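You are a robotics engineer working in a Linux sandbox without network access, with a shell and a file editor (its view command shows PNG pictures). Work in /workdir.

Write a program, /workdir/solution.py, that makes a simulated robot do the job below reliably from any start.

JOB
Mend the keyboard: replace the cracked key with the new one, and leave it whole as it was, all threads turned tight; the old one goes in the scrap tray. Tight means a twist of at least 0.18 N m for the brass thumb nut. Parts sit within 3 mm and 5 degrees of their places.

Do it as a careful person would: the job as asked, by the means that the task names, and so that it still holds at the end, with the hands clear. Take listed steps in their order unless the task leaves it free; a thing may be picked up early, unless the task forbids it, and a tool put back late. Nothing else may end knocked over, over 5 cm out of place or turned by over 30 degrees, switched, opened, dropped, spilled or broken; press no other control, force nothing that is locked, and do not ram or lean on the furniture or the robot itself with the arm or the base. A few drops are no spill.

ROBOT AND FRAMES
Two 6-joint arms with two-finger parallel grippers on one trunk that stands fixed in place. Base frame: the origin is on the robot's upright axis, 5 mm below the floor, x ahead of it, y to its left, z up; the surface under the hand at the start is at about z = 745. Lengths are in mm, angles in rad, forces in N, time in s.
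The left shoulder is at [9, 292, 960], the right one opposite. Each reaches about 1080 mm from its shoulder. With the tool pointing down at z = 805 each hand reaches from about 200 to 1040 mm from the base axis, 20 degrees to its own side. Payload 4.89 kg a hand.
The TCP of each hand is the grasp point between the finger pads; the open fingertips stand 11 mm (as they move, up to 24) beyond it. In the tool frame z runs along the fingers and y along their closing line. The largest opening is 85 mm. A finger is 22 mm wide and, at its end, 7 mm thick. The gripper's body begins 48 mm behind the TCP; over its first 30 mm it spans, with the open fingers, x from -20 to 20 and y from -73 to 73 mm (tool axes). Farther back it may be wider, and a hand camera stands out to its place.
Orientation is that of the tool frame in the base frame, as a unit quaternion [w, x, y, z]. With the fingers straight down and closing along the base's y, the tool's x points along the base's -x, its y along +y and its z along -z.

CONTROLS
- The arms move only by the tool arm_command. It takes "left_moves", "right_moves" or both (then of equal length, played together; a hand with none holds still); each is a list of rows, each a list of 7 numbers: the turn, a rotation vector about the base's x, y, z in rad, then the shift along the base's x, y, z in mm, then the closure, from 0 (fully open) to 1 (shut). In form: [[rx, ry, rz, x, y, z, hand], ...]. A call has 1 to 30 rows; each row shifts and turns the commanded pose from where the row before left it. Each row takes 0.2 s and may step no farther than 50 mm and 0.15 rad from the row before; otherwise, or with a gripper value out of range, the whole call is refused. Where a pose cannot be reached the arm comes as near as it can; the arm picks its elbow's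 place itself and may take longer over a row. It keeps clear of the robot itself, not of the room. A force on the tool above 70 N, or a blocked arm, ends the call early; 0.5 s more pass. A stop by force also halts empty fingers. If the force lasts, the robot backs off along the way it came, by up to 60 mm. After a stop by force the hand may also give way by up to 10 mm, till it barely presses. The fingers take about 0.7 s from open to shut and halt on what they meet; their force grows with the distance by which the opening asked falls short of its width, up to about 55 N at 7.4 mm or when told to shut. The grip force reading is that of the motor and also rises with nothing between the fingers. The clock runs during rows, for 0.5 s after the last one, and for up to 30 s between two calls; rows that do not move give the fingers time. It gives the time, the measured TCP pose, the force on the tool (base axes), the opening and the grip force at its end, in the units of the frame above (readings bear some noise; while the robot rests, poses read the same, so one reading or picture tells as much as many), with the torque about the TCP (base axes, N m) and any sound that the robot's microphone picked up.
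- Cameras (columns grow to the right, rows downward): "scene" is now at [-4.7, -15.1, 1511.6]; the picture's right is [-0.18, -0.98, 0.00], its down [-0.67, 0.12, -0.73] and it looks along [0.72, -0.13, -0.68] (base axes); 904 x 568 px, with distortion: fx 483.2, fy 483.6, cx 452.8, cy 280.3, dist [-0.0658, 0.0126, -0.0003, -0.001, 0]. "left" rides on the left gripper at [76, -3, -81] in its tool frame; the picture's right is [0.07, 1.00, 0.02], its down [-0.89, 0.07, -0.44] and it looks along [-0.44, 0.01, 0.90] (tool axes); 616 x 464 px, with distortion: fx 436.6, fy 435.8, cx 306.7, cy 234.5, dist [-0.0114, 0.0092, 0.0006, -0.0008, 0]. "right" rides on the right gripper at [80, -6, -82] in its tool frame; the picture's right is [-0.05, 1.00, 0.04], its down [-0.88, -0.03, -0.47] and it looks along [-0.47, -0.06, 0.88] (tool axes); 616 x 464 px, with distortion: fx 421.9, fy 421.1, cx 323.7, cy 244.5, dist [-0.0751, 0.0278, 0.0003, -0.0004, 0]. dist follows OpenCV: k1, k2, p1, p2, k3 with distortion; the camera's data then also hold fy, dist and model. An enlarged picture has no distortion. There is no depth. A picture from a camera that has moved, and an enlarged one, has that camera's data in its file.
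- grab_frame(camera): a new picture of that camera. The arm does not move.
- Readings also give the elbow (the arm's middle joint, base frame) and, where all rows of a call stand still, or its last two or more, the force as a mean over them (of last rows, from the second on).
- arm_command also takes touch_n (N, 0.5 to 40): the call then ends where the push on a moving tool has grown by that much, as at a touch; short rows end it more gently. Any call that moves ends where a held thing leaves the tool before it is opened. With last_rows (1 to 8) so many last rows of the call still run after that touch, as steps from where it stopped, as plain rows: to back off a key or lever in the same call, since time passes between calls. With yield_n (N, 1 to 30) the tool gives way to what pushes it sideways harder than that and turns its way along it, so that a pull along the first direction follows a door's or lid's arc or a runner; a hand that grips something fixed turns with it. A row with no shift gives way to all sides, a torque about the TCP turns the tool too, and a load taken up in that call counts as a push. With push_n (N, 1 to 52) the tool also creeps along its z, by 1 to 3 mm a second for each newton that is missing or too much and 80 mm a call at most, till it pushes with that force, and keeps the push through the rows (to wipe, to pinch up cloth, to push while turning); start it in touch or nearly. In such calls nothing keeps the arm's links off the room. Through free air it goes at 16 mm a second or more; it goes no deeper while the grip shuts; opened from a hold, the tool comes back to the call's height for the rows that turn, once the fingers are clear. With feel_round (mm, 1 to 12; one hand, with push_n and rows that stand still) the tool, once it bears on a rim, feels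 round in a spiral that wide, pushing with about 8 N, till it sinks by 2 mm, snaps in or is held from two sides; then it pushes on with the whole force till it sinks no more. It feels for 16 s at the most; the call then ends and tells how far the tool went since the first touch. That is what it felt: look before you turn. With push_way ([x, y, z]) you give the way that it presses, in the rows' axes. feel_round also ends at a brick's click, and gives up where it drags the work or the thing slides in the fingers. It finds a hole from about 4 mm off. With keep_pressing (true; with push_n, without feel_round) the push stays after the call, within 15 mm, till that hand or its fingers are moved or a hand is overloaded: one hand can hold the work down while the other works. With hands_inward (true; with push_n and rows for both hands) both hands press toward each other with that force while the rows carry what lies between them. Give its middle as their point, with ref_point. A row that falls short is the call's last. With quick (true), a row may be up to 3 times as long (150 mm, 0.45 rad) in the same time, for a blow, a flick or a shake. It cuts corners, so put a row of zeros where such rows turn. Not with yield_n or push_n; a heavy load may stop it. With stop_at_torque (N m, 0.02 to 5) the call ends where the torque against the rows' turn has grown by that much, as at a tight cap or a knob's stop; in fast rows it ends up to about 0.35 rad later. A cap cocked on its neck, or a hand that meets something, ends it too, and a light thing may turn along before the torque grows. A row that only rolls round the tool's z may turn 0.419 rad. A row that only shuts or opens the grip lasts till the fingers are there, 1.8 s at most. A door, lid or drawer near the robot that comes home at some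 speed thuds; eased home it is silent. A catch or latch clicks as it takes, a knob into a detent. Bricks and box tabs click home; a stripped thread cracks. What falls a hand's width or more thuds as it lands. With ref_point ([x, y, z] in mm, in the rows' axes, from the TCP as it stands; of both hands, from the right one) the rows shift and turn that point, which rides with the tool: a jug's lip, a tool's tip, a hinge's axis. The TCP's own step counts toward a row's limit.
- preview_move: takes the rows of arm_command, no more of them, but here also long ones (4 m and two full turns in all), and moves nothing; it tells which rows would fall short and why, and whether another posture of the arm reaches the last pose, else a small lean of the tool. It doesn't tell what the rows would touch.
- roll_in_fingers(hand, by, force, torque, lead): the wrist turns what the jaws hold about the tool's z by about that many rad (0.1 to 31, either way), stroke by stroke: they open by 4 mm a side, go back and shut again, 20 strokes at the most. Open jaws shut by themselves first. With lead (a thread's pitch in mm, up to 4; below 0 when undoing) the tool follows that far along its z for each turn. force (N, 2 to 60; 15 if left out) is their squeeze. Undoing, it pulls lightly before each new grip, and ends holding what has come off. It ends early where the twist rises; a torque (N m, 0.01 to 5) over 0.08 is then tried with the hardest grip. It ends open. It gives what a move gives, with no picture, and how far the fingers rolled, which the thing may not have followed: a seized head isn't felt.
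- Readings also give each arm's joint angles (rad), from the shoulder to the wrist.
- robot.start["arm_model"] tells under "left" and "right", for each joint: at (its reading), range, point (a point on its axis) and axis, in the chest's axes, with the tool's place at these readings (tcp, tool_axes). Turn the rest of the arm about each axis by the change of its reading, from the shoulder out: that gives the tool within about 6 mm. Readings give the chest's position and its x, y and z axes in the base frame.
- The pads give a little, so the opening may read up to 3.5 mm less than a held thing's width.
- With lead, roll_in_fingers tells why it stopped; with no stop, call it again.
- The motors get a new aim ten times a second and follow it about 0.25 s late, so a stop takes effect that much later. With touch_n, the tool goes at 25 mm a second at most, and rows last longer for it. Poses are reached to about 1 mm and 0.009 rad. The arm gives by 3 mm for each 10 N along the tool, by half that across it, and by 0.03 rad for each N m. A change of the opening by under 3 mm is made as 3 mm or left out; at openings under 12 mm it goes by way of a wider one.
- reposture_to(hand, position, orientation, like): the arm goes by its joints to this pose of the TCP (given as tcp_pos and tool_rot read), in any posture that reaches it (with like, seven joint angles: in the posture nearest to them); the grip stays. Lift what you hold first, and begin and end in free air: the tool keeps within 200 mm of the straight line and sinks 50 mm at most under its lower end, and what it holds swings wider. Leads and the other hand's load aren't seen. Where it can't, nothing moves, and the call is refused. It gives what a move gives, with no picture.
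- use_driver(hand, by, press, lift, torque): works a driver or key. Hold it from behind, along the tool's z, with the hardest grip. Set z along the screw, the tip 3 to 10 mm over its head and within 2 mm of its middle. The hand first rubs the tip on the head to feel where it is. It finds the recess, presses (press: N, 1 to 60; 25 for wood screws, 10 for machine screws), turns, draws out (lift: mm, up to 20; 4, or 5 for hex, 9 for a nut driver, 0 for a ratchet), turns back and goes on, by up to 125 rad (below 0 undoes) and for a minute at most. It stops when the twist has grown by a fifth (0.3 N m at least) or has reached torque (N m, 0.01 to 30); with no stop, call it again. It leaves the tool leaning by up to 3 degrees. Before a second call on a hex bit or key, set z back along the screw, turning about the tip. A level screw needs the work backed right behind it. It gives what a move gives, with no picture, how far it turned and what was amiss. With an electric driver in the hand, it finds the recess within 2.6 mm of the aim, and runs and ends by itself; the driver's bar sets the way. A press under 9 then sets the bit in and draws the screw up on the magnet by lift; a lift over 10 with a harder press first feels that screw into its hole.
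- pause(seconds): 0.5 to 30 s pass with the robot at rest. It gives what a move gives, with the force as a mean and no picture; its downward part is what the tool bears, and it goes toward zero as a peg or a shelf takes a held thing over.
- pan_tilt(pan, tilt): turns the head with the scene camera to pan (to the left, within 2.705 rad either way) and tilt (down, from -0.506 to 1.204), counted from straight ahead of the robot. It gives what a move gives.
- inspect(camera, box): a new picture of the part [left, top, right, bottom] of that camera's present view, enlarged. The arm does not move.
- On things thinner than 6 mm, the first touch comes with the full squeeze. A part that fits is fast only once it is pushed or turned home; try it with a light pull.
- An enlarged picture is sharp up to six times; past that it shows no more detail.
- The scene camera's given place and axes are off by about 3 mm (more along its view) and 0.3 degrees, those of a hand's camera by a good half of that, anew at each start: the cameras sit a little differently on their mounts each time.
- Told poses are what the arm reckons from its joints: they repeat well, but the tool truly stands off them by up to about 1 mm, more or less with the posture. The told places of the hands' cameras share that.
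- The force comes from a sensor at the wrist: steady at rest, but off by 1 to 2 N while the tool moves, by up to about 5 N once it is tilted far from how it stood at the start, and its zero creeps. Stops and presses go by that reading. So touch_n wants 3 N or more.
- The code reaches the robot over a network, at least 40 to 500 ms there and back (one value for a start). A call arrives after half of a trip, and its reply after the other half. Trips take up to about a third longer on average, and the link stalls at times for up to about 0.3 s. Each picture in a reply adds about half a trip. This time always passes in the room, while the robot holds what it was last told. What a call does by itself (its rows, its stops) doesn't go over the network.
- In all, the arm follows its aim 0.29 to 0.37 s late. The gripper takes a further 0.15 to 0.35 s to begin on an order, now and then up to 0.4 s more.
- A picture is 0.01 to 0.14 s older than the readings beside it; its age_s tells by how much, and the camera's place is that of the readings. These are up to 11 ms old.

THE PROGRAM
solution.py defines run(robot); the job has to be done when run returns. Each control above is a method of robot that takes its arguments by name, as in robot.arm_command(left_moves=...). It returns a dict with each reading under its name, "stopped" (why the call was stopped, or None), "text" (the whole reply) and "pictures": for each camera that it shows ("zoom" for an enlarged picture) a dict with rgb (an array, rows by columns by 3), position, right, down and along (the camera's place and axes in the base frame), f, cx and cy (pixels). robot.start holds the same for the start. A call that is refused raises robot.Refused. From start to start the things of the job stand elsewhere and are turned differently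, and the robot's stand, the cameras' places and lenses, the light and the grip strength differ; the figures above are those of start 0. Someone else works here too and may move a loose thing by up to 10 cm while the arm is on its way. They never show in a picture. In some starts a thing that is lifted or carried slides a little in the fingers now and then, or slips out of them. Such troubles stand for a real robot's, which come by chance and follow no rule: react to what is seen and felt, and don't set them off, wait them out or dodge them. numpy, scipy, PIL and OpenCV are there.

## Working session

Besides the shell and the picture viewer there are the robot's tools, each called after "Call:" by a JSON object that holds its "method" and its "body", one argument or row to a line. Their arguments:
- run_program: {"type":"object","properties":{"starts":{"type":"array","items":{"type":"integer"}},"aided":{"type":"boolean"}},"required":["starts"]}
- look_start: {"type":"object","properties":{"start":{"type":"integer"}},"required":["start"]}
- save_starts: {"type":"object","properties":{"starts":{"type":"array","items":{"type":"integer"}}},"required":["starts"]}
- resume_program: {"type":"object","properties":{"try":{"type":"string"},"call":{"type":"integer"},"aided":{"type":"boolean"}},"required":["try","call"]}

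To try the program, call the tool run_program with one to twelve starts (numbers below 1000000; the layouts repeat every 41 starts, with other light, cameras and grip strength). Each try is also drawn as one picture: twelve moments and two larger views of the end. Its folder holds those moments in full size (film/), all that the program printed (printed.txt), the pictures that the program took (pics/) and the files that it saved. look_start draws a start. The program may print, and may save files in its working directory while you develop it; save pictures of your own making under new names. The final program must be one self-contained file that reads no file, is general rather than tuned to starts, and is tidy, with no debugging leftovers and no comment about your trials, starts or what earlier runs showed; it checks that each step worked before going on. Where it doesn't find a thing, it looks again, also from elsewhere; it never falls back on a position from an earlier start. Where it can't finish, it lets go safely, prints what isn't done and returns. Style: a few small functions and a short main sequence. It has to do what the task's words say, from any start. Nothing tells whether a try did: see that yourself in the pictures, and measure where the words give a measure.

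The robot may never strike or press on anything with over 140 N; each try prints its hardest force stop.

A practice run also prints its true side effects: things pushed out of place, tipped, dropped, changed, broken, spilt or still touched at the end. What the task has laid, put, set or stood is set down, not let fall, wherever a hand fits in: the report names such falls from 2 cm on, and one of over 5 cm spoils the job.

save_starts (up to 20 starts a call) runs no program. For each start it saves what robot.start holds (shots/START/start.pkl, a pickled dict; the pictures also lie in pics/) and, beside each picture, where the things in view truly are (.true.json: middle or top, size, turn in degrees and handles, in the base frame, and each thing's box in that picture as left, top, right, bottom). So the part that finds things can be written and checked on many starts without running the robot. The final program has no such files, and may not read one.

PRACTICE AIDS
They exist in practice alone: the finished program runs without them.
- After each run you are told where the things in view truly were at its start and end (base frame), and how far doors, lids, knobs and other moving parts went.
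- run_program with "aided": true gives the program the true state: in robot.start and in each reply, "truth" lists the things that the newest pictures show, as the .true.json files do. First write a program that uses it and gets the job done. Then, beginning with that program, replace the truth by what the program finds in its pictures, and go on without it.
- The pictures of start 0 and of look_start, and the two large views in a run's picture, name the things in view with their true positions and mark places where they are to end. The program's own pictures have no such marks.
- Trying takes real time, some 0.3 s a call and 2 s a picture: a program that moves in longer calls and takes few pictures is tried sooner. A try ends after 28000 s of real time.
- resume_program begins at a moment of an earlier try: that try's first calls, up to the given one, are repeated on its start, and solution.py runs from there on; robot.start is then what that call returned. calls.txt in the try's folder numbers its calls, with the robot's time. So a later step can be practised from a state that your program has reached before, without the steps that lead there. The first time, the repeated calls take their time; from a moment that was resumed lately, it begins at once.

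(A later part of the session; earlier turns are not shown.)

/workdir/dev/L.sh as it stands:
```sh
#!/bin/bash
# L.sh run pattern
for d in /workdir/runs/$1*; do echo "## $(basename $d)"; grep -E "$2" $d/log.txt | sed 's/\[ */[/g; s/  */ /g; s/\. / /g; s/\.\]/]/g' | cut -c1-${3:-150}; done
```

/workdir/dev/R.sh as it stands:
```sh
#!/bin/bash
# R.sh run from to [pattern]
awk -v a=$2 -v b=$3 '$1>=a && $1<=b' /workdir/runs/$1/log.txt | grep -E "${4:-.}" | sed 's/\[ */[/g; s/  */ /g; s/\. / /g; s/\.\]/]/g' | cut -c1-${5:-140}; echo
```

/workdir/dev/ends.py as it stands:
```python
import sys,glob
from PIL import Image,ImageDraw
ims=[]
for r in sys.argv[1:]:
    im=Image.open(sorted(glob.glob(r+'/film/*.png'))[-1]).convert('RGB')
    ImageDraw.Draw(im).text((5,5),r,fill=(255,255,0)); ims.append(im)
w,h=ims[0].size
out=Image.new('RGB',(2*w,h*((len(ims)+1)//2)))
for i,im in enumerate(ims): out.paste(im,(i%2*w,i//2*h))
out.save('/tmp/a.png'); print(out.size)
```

Call:
{"method": "run_program", "body": {
  "starts": [39,80,113,119,120,131,140,150],
  "aided": true
}}

```text
start 39: the program ran to its end; ended at 1567 s after 355 calls; force stops 0; side effects: none; picture: runs/053_start39/film.png
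truly, at the start (base frame, mm): c piano key middle [867.0, -318.0, 780.0], turned 82.0 degrees; c sharp piano key middle [842.0, -305.0, 780.0], turned 82.0 degrees; new key middle [918.0, -88.0, 743.0], turned -11.0 degrees; d sharp piano key middle [846.0, -276.0, 780.0], turned 82.0 degrees; e piano key middle [874.0, -270.0, 780.0], turned 82.0 degrees; f piano key middle [877.0, -247.0, 780.0], turned 82.0 degrees; f sharp piano key middle [852.0, -234.0, 780.0], turned 82.0 degrees; g piano key middle [881.0, -223.0, 780.0], turned 82.0 degrees; g sharp piano key middle [857.0, -207.0, 780.0], turned 82.0 degrees; a piano key middle [884.0, -199.0, 780.0], turned 82.0 degrees; a sharp piano key middle [861.0, -180.0, 780.0], turned 82.0 degrees; b piano key middle [888.0, -175.0, 780.0], turned 82.0 degrees; key stop rail middle [800.0, -235.0, 795.0], turned 82.0 degrees; name board middle [896.0, -249.0, 812.0], turned 82.0 degrees; brass thumb nut middle [785.0, -337.0, 808.0], turned 82.0 degrees; brass thumb nut middle [815.0, -133.0, 808.0], turned 82.0 degrees
truly, at the end (base frame, mm): c piano key middle [867.0, -318.0, 780.0], turned 82.0 degrees; c sharp piano key middle [842.0, -305.0, 780.0], turned 82.0 degrees; new key middle [871.0, -295.0, 780.0], turned 81.0 degrees; d sharp piano key middle [846.0, -276.0, 780.0], turned 82.0 degrees; e piano key middle [874.0, -270.0, 780.0], turned 82.0 degrees; f piano key middle [877.0, -247.0, 780.0], turned 82.0 degrees; f sharp piano key middle [852.0, -234.0, 780.0], turned 82.0 degrees; g piano key middle [881.0, -223.0, 780.0], turned 82.0 degrees; g sharp piano key middle [857.0, -207.0, 780.0], turned 82.0 degrees; a piano key middle [884.0, -199.0, 780.0], turned 82.0 degrees; a sharp piano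 key middle [861.0, -180.0, 780.0], turned 82.0 degrees; b piano key middle [888.0, -175.0, 780.0], turned 82.0 degrees; key stop rail middle [801.0, -235.0, 795.0], turned 82.0 degrees; name board middle [896.0, -249.0, 812.0], turned 82.0 degrees; brass thumb nut middle [785.0, -337.0, 808.0], turned -131.0 degrees; brass thumb nut middle [815.0, -133.0, 808.0], turned -144.0 degrees
The thumb nut bore a twist of 0.39 N m.
The thumb nut bore a twist of 0.41 N m.
The keyboard is mended.

start 80: the program ran to its end; ended at 1631 s after 398 calls; force stops 0; side effects: none; picture: runs/053_start80/film.png
truly, at the start (base frame, mm): c piano key middle [867.0, -318.0, 780.0], turned 82.0 degrees; c sharp piano key middle [842.0, -305.0, 780.0], turned 82.0 degrees; new key middle [919.0, -87.0, 743.0], turned -11.0 degrees; d sharp piano key middle [846.0, -276.0, 780.0], turned 82.0 degrees; e piano key middle [874.0, -270.0, 780.0], turned 82.0 degrees; f piano key middle [878.0, -246.0, 780.0], turned 82.0 degrees; f sharp piano key middle [853.0, -234.0, 780.0], turned 82.0 degrees; g piano key middle [881.0, -222.0, 780.0], turned 82.0 degrees; g sharp piano key middle [857.0, -207.0, 780.0], turned 82.0 degrees; a piano key middle [885.0, -198.0, 780.0], turned 82.0 degrees; a sharp piano key middle [861.0, -179.0, 780.0], turned 82.0 degrees; b piano key middle [888.0, -175.0, 780.0], turned 82.0 degrees; key stop rail middle [800.0, -235.0, 795.0], turned 82.0 degrees; name board middle [896.0, -249.0, 812.0], turned 82.0 degrees; brass thumb nut middle [785.0, -337.0, 808.0], turned 82.0 degrees; brass thumb nut middle [815.0, -133.0, 808.0], turned 82.0 degrees
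truly, at the end (base frame, mm): c piano key middle [867.0, -318.0, 780.0], turned 82.0 degrees; c sharp piano key middle [842.0, -305.0, 780.0], turned 82.0 degrees; new key middle [871.0, -294.0, 780.0], turned 82.0 degrees; d sharp piano key middle [846.0, -276.0, 780.0], turned 82.0 degrees; e piano key middle [874.0, -270.0, 780.0], turned 82.0 degrees; f piano key middle [878.0, -246.0, 780.0], turned 82.0 degrees; f sharp piano key middle [853.0, -234.0, 780.0], turned 82.0 degrees; g piano key middle [881.0, -222.0, 780.0], turned 82.0 degrees; g sharp piano key middle [857.0, -207.0, 780.0], turned 82.0 degrees; a piano key middle [885.0, -198.0, 780.0], turned 82.0 degrees; a sharp piano key middle [861.0, -179.0, 780.0], turned 82.0 degrees; b piano key middle [888.0, -175.0, 780.0], turned 82.0 degrees; key stop rail middle [801.0, -234.0, 795.0], turned 82.0 degrees; name board middle [896.0, -249.0, 812.0], turned 82.0 degrees; brass thumb nut middle [785.0, -337.0, 808.0], turned 58.0 degrees; brass thumb nut middle [815.0, -133.0, 808.0], turned -135.0 degrees
The thumb nut bore a twist of 0.32 N m.
The thumb nut bore a twist of 0.32 N m.
The keyboard is mended.

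start 113: the program ran to its end; ended at 1777 s after 387 calls; force stops 0; side effects: none; picture: runs/053_start113/film.png
truly, at the start (base frame, mm): c piano key middle [910.0, -73.0, 795.0], turned 96.0 degrees; c sharp piano key middle [882.0, -65.0, 795.0], turned 96.0 degrees; new key middle [828.0, 150.0, 765.0], turned -83.0 degrees; d sharp piano key middle [879.0, -36.0, 795.0], turned 96.0 degrees; e piano key middle [905.0, -23.0, 795.0], turned 96.0 degrees; f piano key middle [903.0, 1.0, 795.0], turned 96.0 degrees; f sharp piano key middle [875.0, 7.0, 795.0], turned 96.0 degrees; g piano key middle [900.0, 26.0, 795.0], turned 96.0 degrees; g sharp piano key middle [872.0, 36.0, 795.0], turned 96.0 degrees; a piano key middle [898.0, 50.0, 795.0], turned 96.0 degrees; a sharp piano key middle [869.0, 64.0, 795.0], turned 96.0 degrees; b piano key middle [895.0, 75.0, 795.0], turned 96.0 degrees; key stop rail middle [823.0, -6.0, 811.0], turned 96.0 degrees; name board middle [922.0, 3.0, 828.0], turned 96.0 degrees; brass thumb nut middle [834.0, -111.0, 824.0], turned 96.0 degrees; brass thumb nut middle [813.0, 98.0, 824.0], turned 96.0 degrees
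truly, at the end (base frame, mm): c piano key middle [910.0, -73.0, 795.0], turned 96.0 degrees; c sharp piano key middle [882.0, -65.0, 795.0], turned 96.0 degrees; new key middle [908.0, -48.0, 795.0], turned 96.0 degrees; d sharp piano key middle [879.0, -36.0, 795.0], turned 96.0 degrees; e piano key middle [905.0, -23.0, 795.0], turned 96.0 degrees; f piano key middle [903.0, 1.0, 795.0], turned 96.0 degrees; f sharp piano key middle [875.0, 7.0, 795.0], turned 96.0 degrees; g piano key middle [900.0, 26.0, 795.0], turned 96.0 degrees; g sharp piano key middle [872.0, 36.0, 795.0], turned 96.0 degrees; a piano key middle [898.0, 50.0, 795.0], turned 96.0 degrees; a sharp piano key middle [869.0, 64.0, 795.0], turned 96.0 degrees; b piano key middle [895.0, 75.0, 795.0], turned 96.0 degrees; key stop rail middle [823.0, -7.0, 811.0], turned 95.0 degrees; name board middle [922.0, 2.0, 828.0], turned 96.0 degrees; brass thumb nut middle [834.0, -111.0, 824.0], turned -165.0 degrees; brass thumb nut middle [813.0, 98.0, 824.0], turned -40.0 degrees
The thumb nut bore a twist of 0.41 N m.
The thumb nut bore a twist of 0.41 N m.
The keyboard is mended.

start 119: the program ran to its end; ended at 1623 s after 328 calls; force stops 0; side effects: none; picture: runs/053_start119/film.png
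truly, at the start (base frame, mm): c piano key middle [938.0, -251.0, 790.0], turned 88.0 degrees; c sharp piano key middle [913.0, -240.0, 790.0], turned 88.0 degrees; new key middle [984.0, -9.0, 767.0], turned 75.0 degrees; d sharp piano key middle [914.0, -212.0, 790.0], turned 88.0 degrees; e piano key middle [940.0, -203.0, 790.0], turned 88.0 degrees; f piano key middle [941.0, -179.0, 790.0], turned 88.0 degrees; f sharp piano key middle [915.0, -170.0, 790.0], turned 88.0 degrees; g piano key middle [942.0, -156.0, 790.0], turned 88.0 degrees; g sharp piano key middle [916.0, -143.0, 790.0], turned 88.0 degrees; a piano key middle [942.0, -132.0, 790.0], turned 88.0 degrees; a sharp piano key middle [917.0, -116.0, 790.0], turned 88.0 degrees; b piano key middle [943.0, -108.0, 790.0], turned 88.0 degrees; key stop rail middle [864.0, -177.0, 805.0], turned 88.0 degrees; name board middle [959.0, -180.0, 821.0], turned 88.0 degrees; brass thumb nut middle [861.0, -278.0, 818.0], turned 88.0 degrees; brass thumb nut middle [868.0, -76.0, 818.0], turned 88.0 degrees
truly, at the end (base frame, mm): c piano key middle [938.0, -251.0, 790.0], turned 88.0 degrees; c sharp piano key middle [913.0, -240.0, 790.0], turned 88.0 degrees; new key middle [940.0, -227.0, 790.0], turned 88.0 degrees; d sharp piano key middle [914.0, -212.0, 790.0], turned 88.0 degrees; e piano key middle [940.0, -203.0, 790.0], turned 88.0 degrees; f piano key middle [941.0, -179.0, 790.0], turned 88.0 degrees; f sharp piano key middle [915.0, -170.0, 790.0], turned 88.0 degrees; g piano key middle [942.0, -156.0, 790.0], turned 88.0 degrees; g sharp piano key middle [916.0, -143.0, 790.0], turned 88.0 degrees; a piano key middle [942.0, -132.0, 790.0], turned 88.0 degrees; a sharp piano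 key middle [917.0, -116.0, 790.0], turned 88.0 degrees; b piano key middle [943.0, -108.0, 790.0], turned 88.0 degrees; key stop rail middle [865.0, -177.0, 805.0], turned 88.0 degrees; name board middle [960.0, -179.0, 821.0], turned 88.0 degrees; brass thumb nut middle [861.0, -278.0, 818.0], turned 47.0 degrees; brass thumb nut middle [868.0, -76.0, 818.0], turned 45.0 degrees
Mishap: the fingers met something over the stop rail.
The thumb nut bore a twist of 0.41 N m.
The thumb nut bore a twist of 0.39 N m.
The keyboard is mended.

start 120: the program ran to its end; ended at 1517 s after 342 calls; force stops 0; side effects: none; picture: runs/053_start120/film.png
truly, at the start (base frame, mm): c piano key middle [900.0, -226.0, 784.0], turned 103.0 degrees; c sharp piano key middle [875.0, -223.0, 785.0], turned 103.0 degrees; new key middle [882.0, 79.0, 768.0], turned 103.0 degrees; d sharp piano key middle [869.0, -198.0, 785.0], turned 103.0 degrees; e piano key middle [890.0, -184.0, 784.0], turned 103.0 degrees; f piano key middle [885.0, -163.0, 784.0], turned 103.0 degrees; f sharp piano key middle [860.0, -161.0, 785.0], turned 103.0 degrees; g piano key middle [880.0, -141.0, 784.0], turned 103.0 degrees; g sharp piano key middle [855.0, -136.0, 785.0], turned 103.0 degrees; a piano key middle [875.0, -120.0, 784.0], turned 103.0 degrees; a sharp piano key middle [849.0, -112.0, 785.0], turned 103.0 degrees; b piano key middle [870.0, -99.0, 784.0], turned 103.0 degrees; key stop rail middle [817.0, -179.0, 798.0], turned 103.0 degrees; name board middle [902.0, -159.0, 813.0], turned 103.0 degrees; brass thumb nut middle [839.0, -269.0, 810.0], turned 103.0 degrees; brass thumb nut middle [796.0, -89.0, 810.0], turned 103.0 degrees
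truly, at the end (base frame, mm): c piano key middle [900.0, -226.0, 784.0], turned 103.0 degrees; c sharp piano key middle [875.0, -223.0, 785.0], turned 103.0 degrees; new key middle [896.0, -205.0, 784.0], turned 103.0 degrees; d sharp piano key middle [869.0, -198.0, 785.0], turned 103.0 degrees; e piano key middle [890.0, -184.0, 784.0], turned 103.0 degrees; f piano key middle [885.0, -163.0, 784.0], turned 103.0 degrees; f sharp piano key middle [860.0, -161.0, 785.0], turned 103.0 degrees; g piano key middle [880.0, -141.0, 784.0], turned 103.0 degrees; g sharp piano key middle [855.0, -136.0, 785.0], turned 103.0 degrees; a piano key middle [875.0, -120.0, 784.0], turned 103.0 degrees; a sharp piano key middle [849.0, -112.0, 785.0], turned 103.0 degrees; b piano key middle [870.0, -99.0, 784.0], turned 103.0 degrees; key stop rail middle [818.0, -178.0, 798.0], turned 103.0 degrees; name board middle [902.0, -158.0, 813.0], turned 103.0 degrees; brass thumb nut middle [839.0, -269.0, 810.0], turned -25.0 degrees; brass thumb nut middle [796.0, -89.0, 810.0], turned -28.0 degrees
The thumb nut bore a twist of 0.39 N m.
The thumb nut bore a twist of 0.39 N m.
The keyboard is mended.

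start 131: the program ran to its end; ended at 1443 s after 353 calls; force stops 0; side effects: none; picture: runs/053_start131/film.png
truly, at the start (base frame, mm): c piano key middle [635.0, 215.0, 791.0], turned -102.0 degrees; c sharp piano key middle [657.0, 202.0, 792.0], turned -102.0 degrees; new key middle [690.0, -31.0, 774.0], turned 69.0 degrees; d sharp piano key middle [651.0, 175.0, 792.0], turned -102.0 degrees; e piano key middle [625.0, 172.0, 791.0], turned -102.0 degrees; f piano key middle [621.0, 150.0, 791.0], turned -102.0 degrees; f sharp piano key middle [643.0, 137.0, 792.0], turned -102.0 degrees; g piano key middle [616.0, 128.0, 791.0], turned -102.0 degrees; g sharp piano key middle [638.0, 112.0, 792.0], turned -102.0 degrees; a piano key middle [612.0, 106.0, 791.0], turned -102.0 degrees; a sharp piano key middle [633.0, 87.0, 792.0], turned -102.0 degrees; b piano key middle [607.0, 84.0, 791.0], turned -102.0 degrees; key stop rail middle [691.0, 135.0, 806.0], turned -102.0 degrees; name board middle [604.0, 153.0, 821.0], turned -102.0 degrees; brass thumb nut middle [711.0, 228.0, 818.0], turned -102.0 degrees; brass thumb nut middle [672.0, 41.0, 818.0], turned -102.0 degrees
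truly, at the end (base frame, mm): c piano key middle [635.0, 215.0, 791.0], turned -102.0 degrees; c sharp piano key middle [657.0, 202.0, 792.0], turned -102.0 degrees; new key middle [629.0, 193.0, 791.0], turned -102.0 degrees; d sharp piano key middle [651.0, 175.0, 792.0], turned -102.0 degrees; e piano key middle [625.0, 172.0, 791.0], turned -102.0 degrees; f piano key middle [621.0, 150.0, 791.0], turned -102.0 degrees; f sharp piano key middle [643.0, 137.0, 792.0], turned -102.0 degrees; g piano key middle [616.0, 128.0, 791.0], turned -102.0 degrees; g sharp piano key middle [638.0, 112.0, 792.0], turned -102.0 degrees; a piano key middle [612.0, 106.0, 791.0], turned -102.0 degrees; a sharp piano key middle [633.0, 87.0, 792.0], turned -102.0 degrees; b piano key middle [607.0, 84.0, 791.0], turned -102.0 degrees; key stop rail middle [691.0, 135.0, 806.0], turned -102.0 degrees; name board middle [604.0, 153.0, 821.0], turned -102.0 degrees; brass thumb nut middle [711.0, 228.0, 818.0], turned 118.0 degrees; brass thumb nut middle [672.0, 41.0, 818.0], turned 107.0 degrees
The thumb nut bore a twist of 0.38 N m.
The thumb nut bore a twist of 0.34 N m.
The keyboard is mended.

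start 140: the program ran to its end; ended at 1622 s after 350 calls; force stops 0; side effects: none; picture: runs/053_start140/film.png
truly, at the start (base frame, mm): c piano key middle [852.0, -351.0, 781.0], turned 98.0 degrees; c sharp piano key middle [826.0, -345.0, 782.0], turned 98.0 degrees; new key middle [828.0, -94.0, 765.0], turned -106.0 degrees; d sharp piano key middle [823.0, -319.0, 782.0], turned 98.0 degrees; e piano key middle [846.0, -307.0, 781.0], turned 98.0 degrees; f piano key middle [843.0, -285.0, 781.0], turned 98.0 degrees; f sharp piano key middle [818.0, -280.0, 782.0], turned 98.0 degrees; g piano key middle [840.0, -263.0, 781.0], turned 98.0 degrees; g sharp piano key middle [814.0, -255.0, 782.0], turned 98.0 degrees; a piano key middle [837.0, -241.0, 781.0], turned 98.0 degrees; a sharp piano key middle [811.0, -230.0, 782.0], turned 98.0 degrees; b piano key middle [834.0, -219.0, 781.0], turned 98.0 degrees; key stop rail middle [772.0, -294.0, 796.0], turned 98.0 degrees; name board middle [860.0, -282.0, 811.0], turned 98.0 degrees; brass thumb nut middle [785.0, -387.0, 808.0], turned 98.0 degrees; brass thumb nut middle [760.0, -201.0, 808.0], turned 98.0 degrees
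truly, at the end (base frame, mm): c piano key middle [852.0, -351.0, 781.0], turned 97.0 degrees; c sharp piano key middle [826.0, -345.0, 782.0], turned 98.0 degrees; new key middle [849.0, -329.0, 781.0], turned 98.0 degrees; d sharp piano key middle [823.0, -319.0, 782.0], turned 98.0 degrees; e piano key middle [846.0, -306.0, 781.0], turned 98.0 degrees; f piano key middle [843.0, -285.0, 781.0], turned 98.0 degrees; f sharp piano key middle [818.0, -280.0, 782.0], turned 98.0 degrees; g piano key middle [840.0, -263.0, 781.0], turned 98.0 degrees; g sharp piano key middle [814.0, -255.0, 782.0], turned 98.0 degrees; a piano key middle [837.0, -241.0, 781.0], turned 98.0 degrees; a sharp piano key middle [811.0, -230.0, 782.0], turned 98.0 degrees; b piano key middle [834.0, -219.0, 781.0], turned 98.0 degrees; key stop rail middle [772.0, -293.0, 796.0], turned 98.0 degrees; name board middle [859.0, -281.0, 811.0], turned 98.0 degrees; brass thumb nut middle [785.0, -387.0, 808.0], turned 33.0 degrees; brass thumb nut middle [760.0, -201.0, 808.0], turned -47.0 degrees
The thumb nut bore a twist of 0.39 N m.
The thumb nut bore a twist of 0.38 N m.
The keyboard is mended.

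start 150: the program ran to its end; ended at 1945 s after 724 calls; force stops 0; side effects: none; picture: runs/053_start150/film.png
truly, at the start (base frame, mm): c piano key middle [834.0, 152.0, 776.0], turned -90.0 degrees; c sharp piano key middle [859.0, 143.0, 776.0], turned -90.0 degrees; new key middle [807.0, -93.0, 757.0], turned -102.0 degrees; d sharp piano key middle [859.0, 115.0, 776.0], turned -90.0 degrees; e piano key middle [834.0, 106.0, 776.0], turned -90.0 degrees; f piano key middle [833.0, 84.0, 776.0], turned -90.0 degrees; f sharp piano key middle [858.0, 75.0, 776.0], turned -90.0 degrees; g piano key middle [833.0, 61.0, 776.0], turned -90.0 degrees; g sharp piano key middle [858.0, 49.0, 776.0], turned -90.0 degrees; a piano key middle [833.0, 38.0, 776.0], turned -90.0 degrees; a sharp piano key middle [858.0, 23.0, 776.0], turned -90.0 degrees; b piano key middle [833.0, 15.0, 776.0], turned -90.0 degrees; key stop rail middle [907.0, 83.0, 790.0], turned -90.0 degrees; name board middle [816.0, 84.0, 806.0], turned -90.0 degrees; brass thumb nut middle [908.0, 180.0, 803.0], turned -90.0 degrees; brass thumb nut middle [906.0, -14.0, 803.0], turned -90.0 degrees
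truly, at the end (base frame, mm): c piano key middle [834.0, 152.0, 776.0], turned -90.0 degrees; c sharp piano key middle [859.0, 143.0, 776.0], turned -90.0 degrees; new key middle [833.0, 129.0, 776.0], turned -90.0 degrees; d sharp piano key middle [859.0, 115.0, 776.0], turned -90.0 degrees; e piano key middle [834.0, 106.0, 776.0], turned -90.0 degrees; f piano key middle [833.0, 84.0, 776.0], turned -90.0 degrees; f sharp piano key middle [858.0, 75.0, 776.0], turned -90.0 degrees; g piano key middle [833.0, 61.0, 776.0], turned -90.0 degrees; g sharp piano key middle [858.0, 49.0, 776.0], turned -90.0 degrees; a piano key middle [833.0, 38.0, 776.0], turned -90.0 degrees; a sharp piano key middle [858.0, 23.0, 776.0], turned -90.0 degrees; b piano key middle [833.0, 15.0, 776.0], turned -90.0 degrees; key stop rail middle [907.0, 83.0, 790.0], turned -91.0 degrees; name board middle [815.0, 84.0, 806.0], turned -90.0 degrees; brass thumb nut middle [908.0, 180.0, 803.0], turned -111.0 degrees; brass thumb nut middle [906.0, -14.0, 803.0], turned 109.0 degrees
The thumb nut bore a twist of 0.36 N m.
The thumb nut bore a twist of 0.38 N m.
The keyboard is mended.
```

```bash
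cd /workdir; n=$(grep "TROUBLE" runs/053_start119/log.txt | awk '{print $1}'); dev/R.sh 053_start119 $((n-9)) $((n+16)) . 150;  dev/R.sh 039_start31 225 232 . 150; dev/L.sh 053_start119 "bring (name|stop)"; python3 dev/ends.py runs/053_start*
```

```text
 192 950 look [0 0 -3.5 0.3 -0.4 0.1] [-0.1 0.2 -0 ]
 192 950 confirm 2 new key 0.570 moved [16.8 10.9 -6.9 -0 -0.6 0.7] ERR [-1.7 0.5 0.9] tilt 0
 192 950 mounted new key [16.7 10.9 -3.4 -0.3 -0.2 0.7]
 192 950 == bring stop rail right lean [-0 0 0] at [0 -0 12.7] to [0 -0 6.1]
 193 955 travel right [887.9 -590.8 880.1] lift 0 miss [-5.6 5.7 6.5 -0.6 -1.1 0.3] None
 196 957 look [0 0 -0 0 -0 -0] [0.4 -0.1 0 ]
 196 957 confirm 2 stop rail 0.330 moved [-0 0 0.5 -3 -0.1 1.9] ERR [-2.8 -0.9 0.3] tilt 0
 199 967 lower 11.100 [-0.6 -0.4 0.3] 32.800
 199 967 !! TROUBLE the fingers met something over the stop rail
 201 972 travel right [902.6 -576.1 975.6] lift 0 miss [-3.5 2.8 2.5 0.3 0.8 0.2] None
 204 979 travel right [866.2 -585.6 975.6] lift 0 miss [2.3 1.6 4.1 0.3 0.2 -0.4] None
 206 983 travel right [887 -617 975.6] lift 0 miss [-0 0 -5.7 0.6 -0.5 -0.3] None
 207 983 spotted stop rail 3 face 0 [-497.1 -26.7 -50.1] 0.011 0.43 0.09 ERR [0.1 -0.7 -0.8] tilt 0
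 207 983 == bring stop rail right lean [-0 0 0] at [0 -0 12.7] to [0 -0 6.1]
 208 991 travel right [874.7 -674.9 880.1] lift 0 miss [2.7 5.6 5.4 -0.9 0 1.2] None
 211 993 look [0 0 -0 0 -0 -0] [0 0 0]
 211 993 confirm 2 stop rail 0.240 moved [0 -0 1.6 -3.1 0.2 0.8] ERR [-2.9 -0.5 0 ] tilt 0
 211 993 confirm 1 stop rail 0.360 moved [-0 -0 1.5 -1.4 0.3 -0.2] ERR [-1.3 -0.4 -0.9] tilt 0
 213 1002 lower 1.600 [-0.5 -0.8 -1 ] 32.800
 214 1005 grip stop rail 24.400 24.514

 225 1010 look [0 0 -3.5 -0 0.2 -0.2] [0.2 0.2 0 ]
 225 1010 confirm 2 new key 0.670 moved [6.5 7.3 -4 0.8 0.3 0.7] ERR [-0.7 1.4 0.1] tilt 0
 225 1010 mounted new key [6.5 7.3 -0.5 0.8 0.1 0.9]
 225 1010 == bring stop rail right lean [-0 -0 0] at [0 -0 12.3] to [0 0 6.3]
 226 1015 travel right [900.8 -424.9 885.9] lift 0 miss [4 -1.4 -4.4 0.9 0.5 0.5] None
 229 1017 look [0 0 0 0 0 -0] [-0 0 0]
 229 1017 confirm 2 stop rail 0.670 moved [-0 0 -2 0.1 0.2 0.1] ERR [0.3 0.4 1 ] tilt 0
 231 1025 lower 9.600 [-0.6 0.1 1.4] 33.500
 231 1025 !! TROUBLE the fingers met something over the stop rail

## 053_start119
 29 94 == bring name board right lean [0.6 -0 0 ] at [-53.8 -0 0.2] to [-353.9 21.5 -15.1]
 81 662 == bring stop rail right lean [-0 0 0] at [0 -0 12.7] to [-411.1 -35.8 -48.8]
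 192 950 == bring stop rail right lean [-0 0 0] at [0 -0 12.7] to [0 -0 6.1]
 207 983 == bring stop rail right lean [-0 0 0] at [0 -0 12.7] to [0 -0 6.1]
 309 1572 == bring name board right lean [0.6 -0 0 ] at [-53.8 -0 0.2] to [0 -95.5 39.8]
(1280, 1600)
```

View /tmp/a.png

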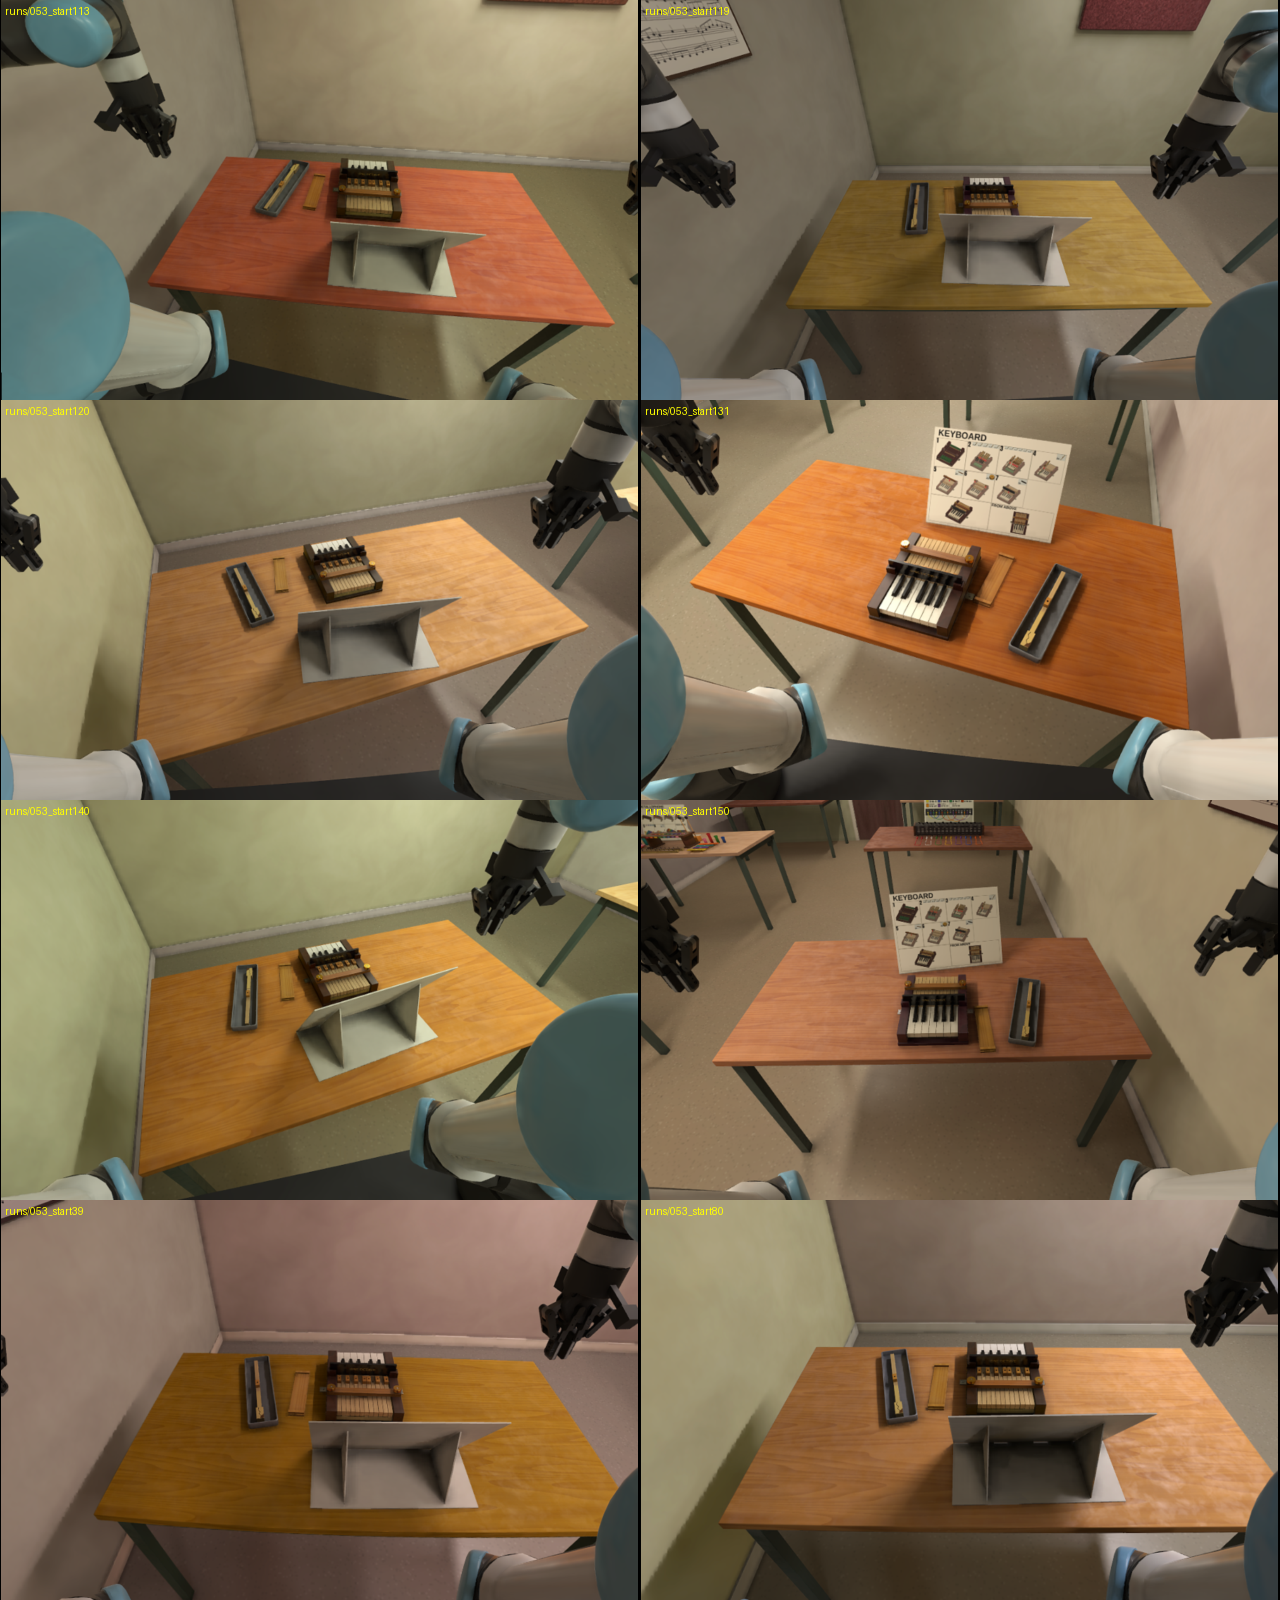

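```bash
cd /workdir && for d in runs/0[2-5]*_start*; do if [ -f $d/calls.txt ]; then n=$(grep -c . $d/calls.txt); s=$(cat $d/log.txt $d/printed.txt 2>/dev/null | grep -E "slipped" | sed 's/.*the \(.*\) slipped.*/\1/' | sort -u | tr '\n' ','); e=$(tail -1 $d/printed.txt | cut -c1-50); if [ -n "$s" ]; then echo "$(basename $d) $n $s $e"; fi; fi; done; ls -d runs/0[2-5]*_start* | wc -l; for d in runs/0[2-5]*_start*; do [ -f $d/calls.txt ] && [ $(grep -c . $d/calls.txt) -gt 280 ] && echo $d; done | wc -l
```

```text
022_start12 214 thumb nut, Stopped: the thumb nut or its place is out of reac
022_start5 254 new key, The keyboard is mended.
023_start12 190 new key, 
028_start14 353 name board,stop rail, The keyboard is mended.
028_start15 339 name board,new key,thumb nut, The keyboard is mended.
028_start17 422 name board, Stopped: something is in the way of the thumb nut.
028_start18 331 cracked key,thumb nut, The keyboard is mended.
028_start19 373 cracked key,name board,thumb nut, The keyboard is mended.
028_start7 302 name board,stop rail, The keyboard is mended.
029_start41 296 name board,thumb nut, The keyboard is mended.
029_start42 345 cracked key,new key,thumb nut, The keyboard is mended.
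029_start43 311 cracked key,stop rail, The keyboard is mended.
029_start44 190 name board,thumb nut, Stopped: lost. Not done: take off the thumb nut, t
029_start45 311 name board, The keyboard is mended.
029_start46 377 name board,thumb nut, The keyboard is mended.
029_start47 192 stop rail, Stopped: lost. Not done: take off the stop rail, s
029_start49 325 cracked key,new key, The keyboard is mended.
030_start50 391 new key,thumb nut, The keyboard is mended.
030_start51 208 stop rail, Stopped: the right arm's way was blocked. Not done
030_start52 204 thumb nut, Stopped: lost. Not done: take off the thumb nut, t
030_start53 75 thumb nut, Stopped: the thumb nut or its place is out of reac
030_start54 208 stop rail, Stopped: the right arm's way was blocked. Not done
030_start57 241 thumb nut, Stopped: the thumb nut or its place is out of reac
031_start51 307 stop rail,thumb nut, The keyboard is mended.
031_start53 315 stop rail,thumb nut, The keyboard is mended.
031_start55 380 thumb nut, Stopped: lost. Not done: take off the thumb nut, t
031_start57 398 thumb nut, Stopped: the thumb nut or its place is out of reac
031_start58 203 thumb nut, Stopped: the thumb nut or its place is out of reac
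035_start301 261 cracked key, The keyboard is mended.
039_start34 309 thumb nut, The keyboard is mended.
044_start72 369 thumb nut, The keyboard is mended.
045_start506 285 stop rail, The keyboard is mended.
045_start513 447 cracked key,stop rail, The keyboard is mended.
049_start605 460 cracked key, Stopped: the left arm's way was blocked. Not done:
050_start605 681 name board, Stopped: the name board or its place is out of rea
137
74
```

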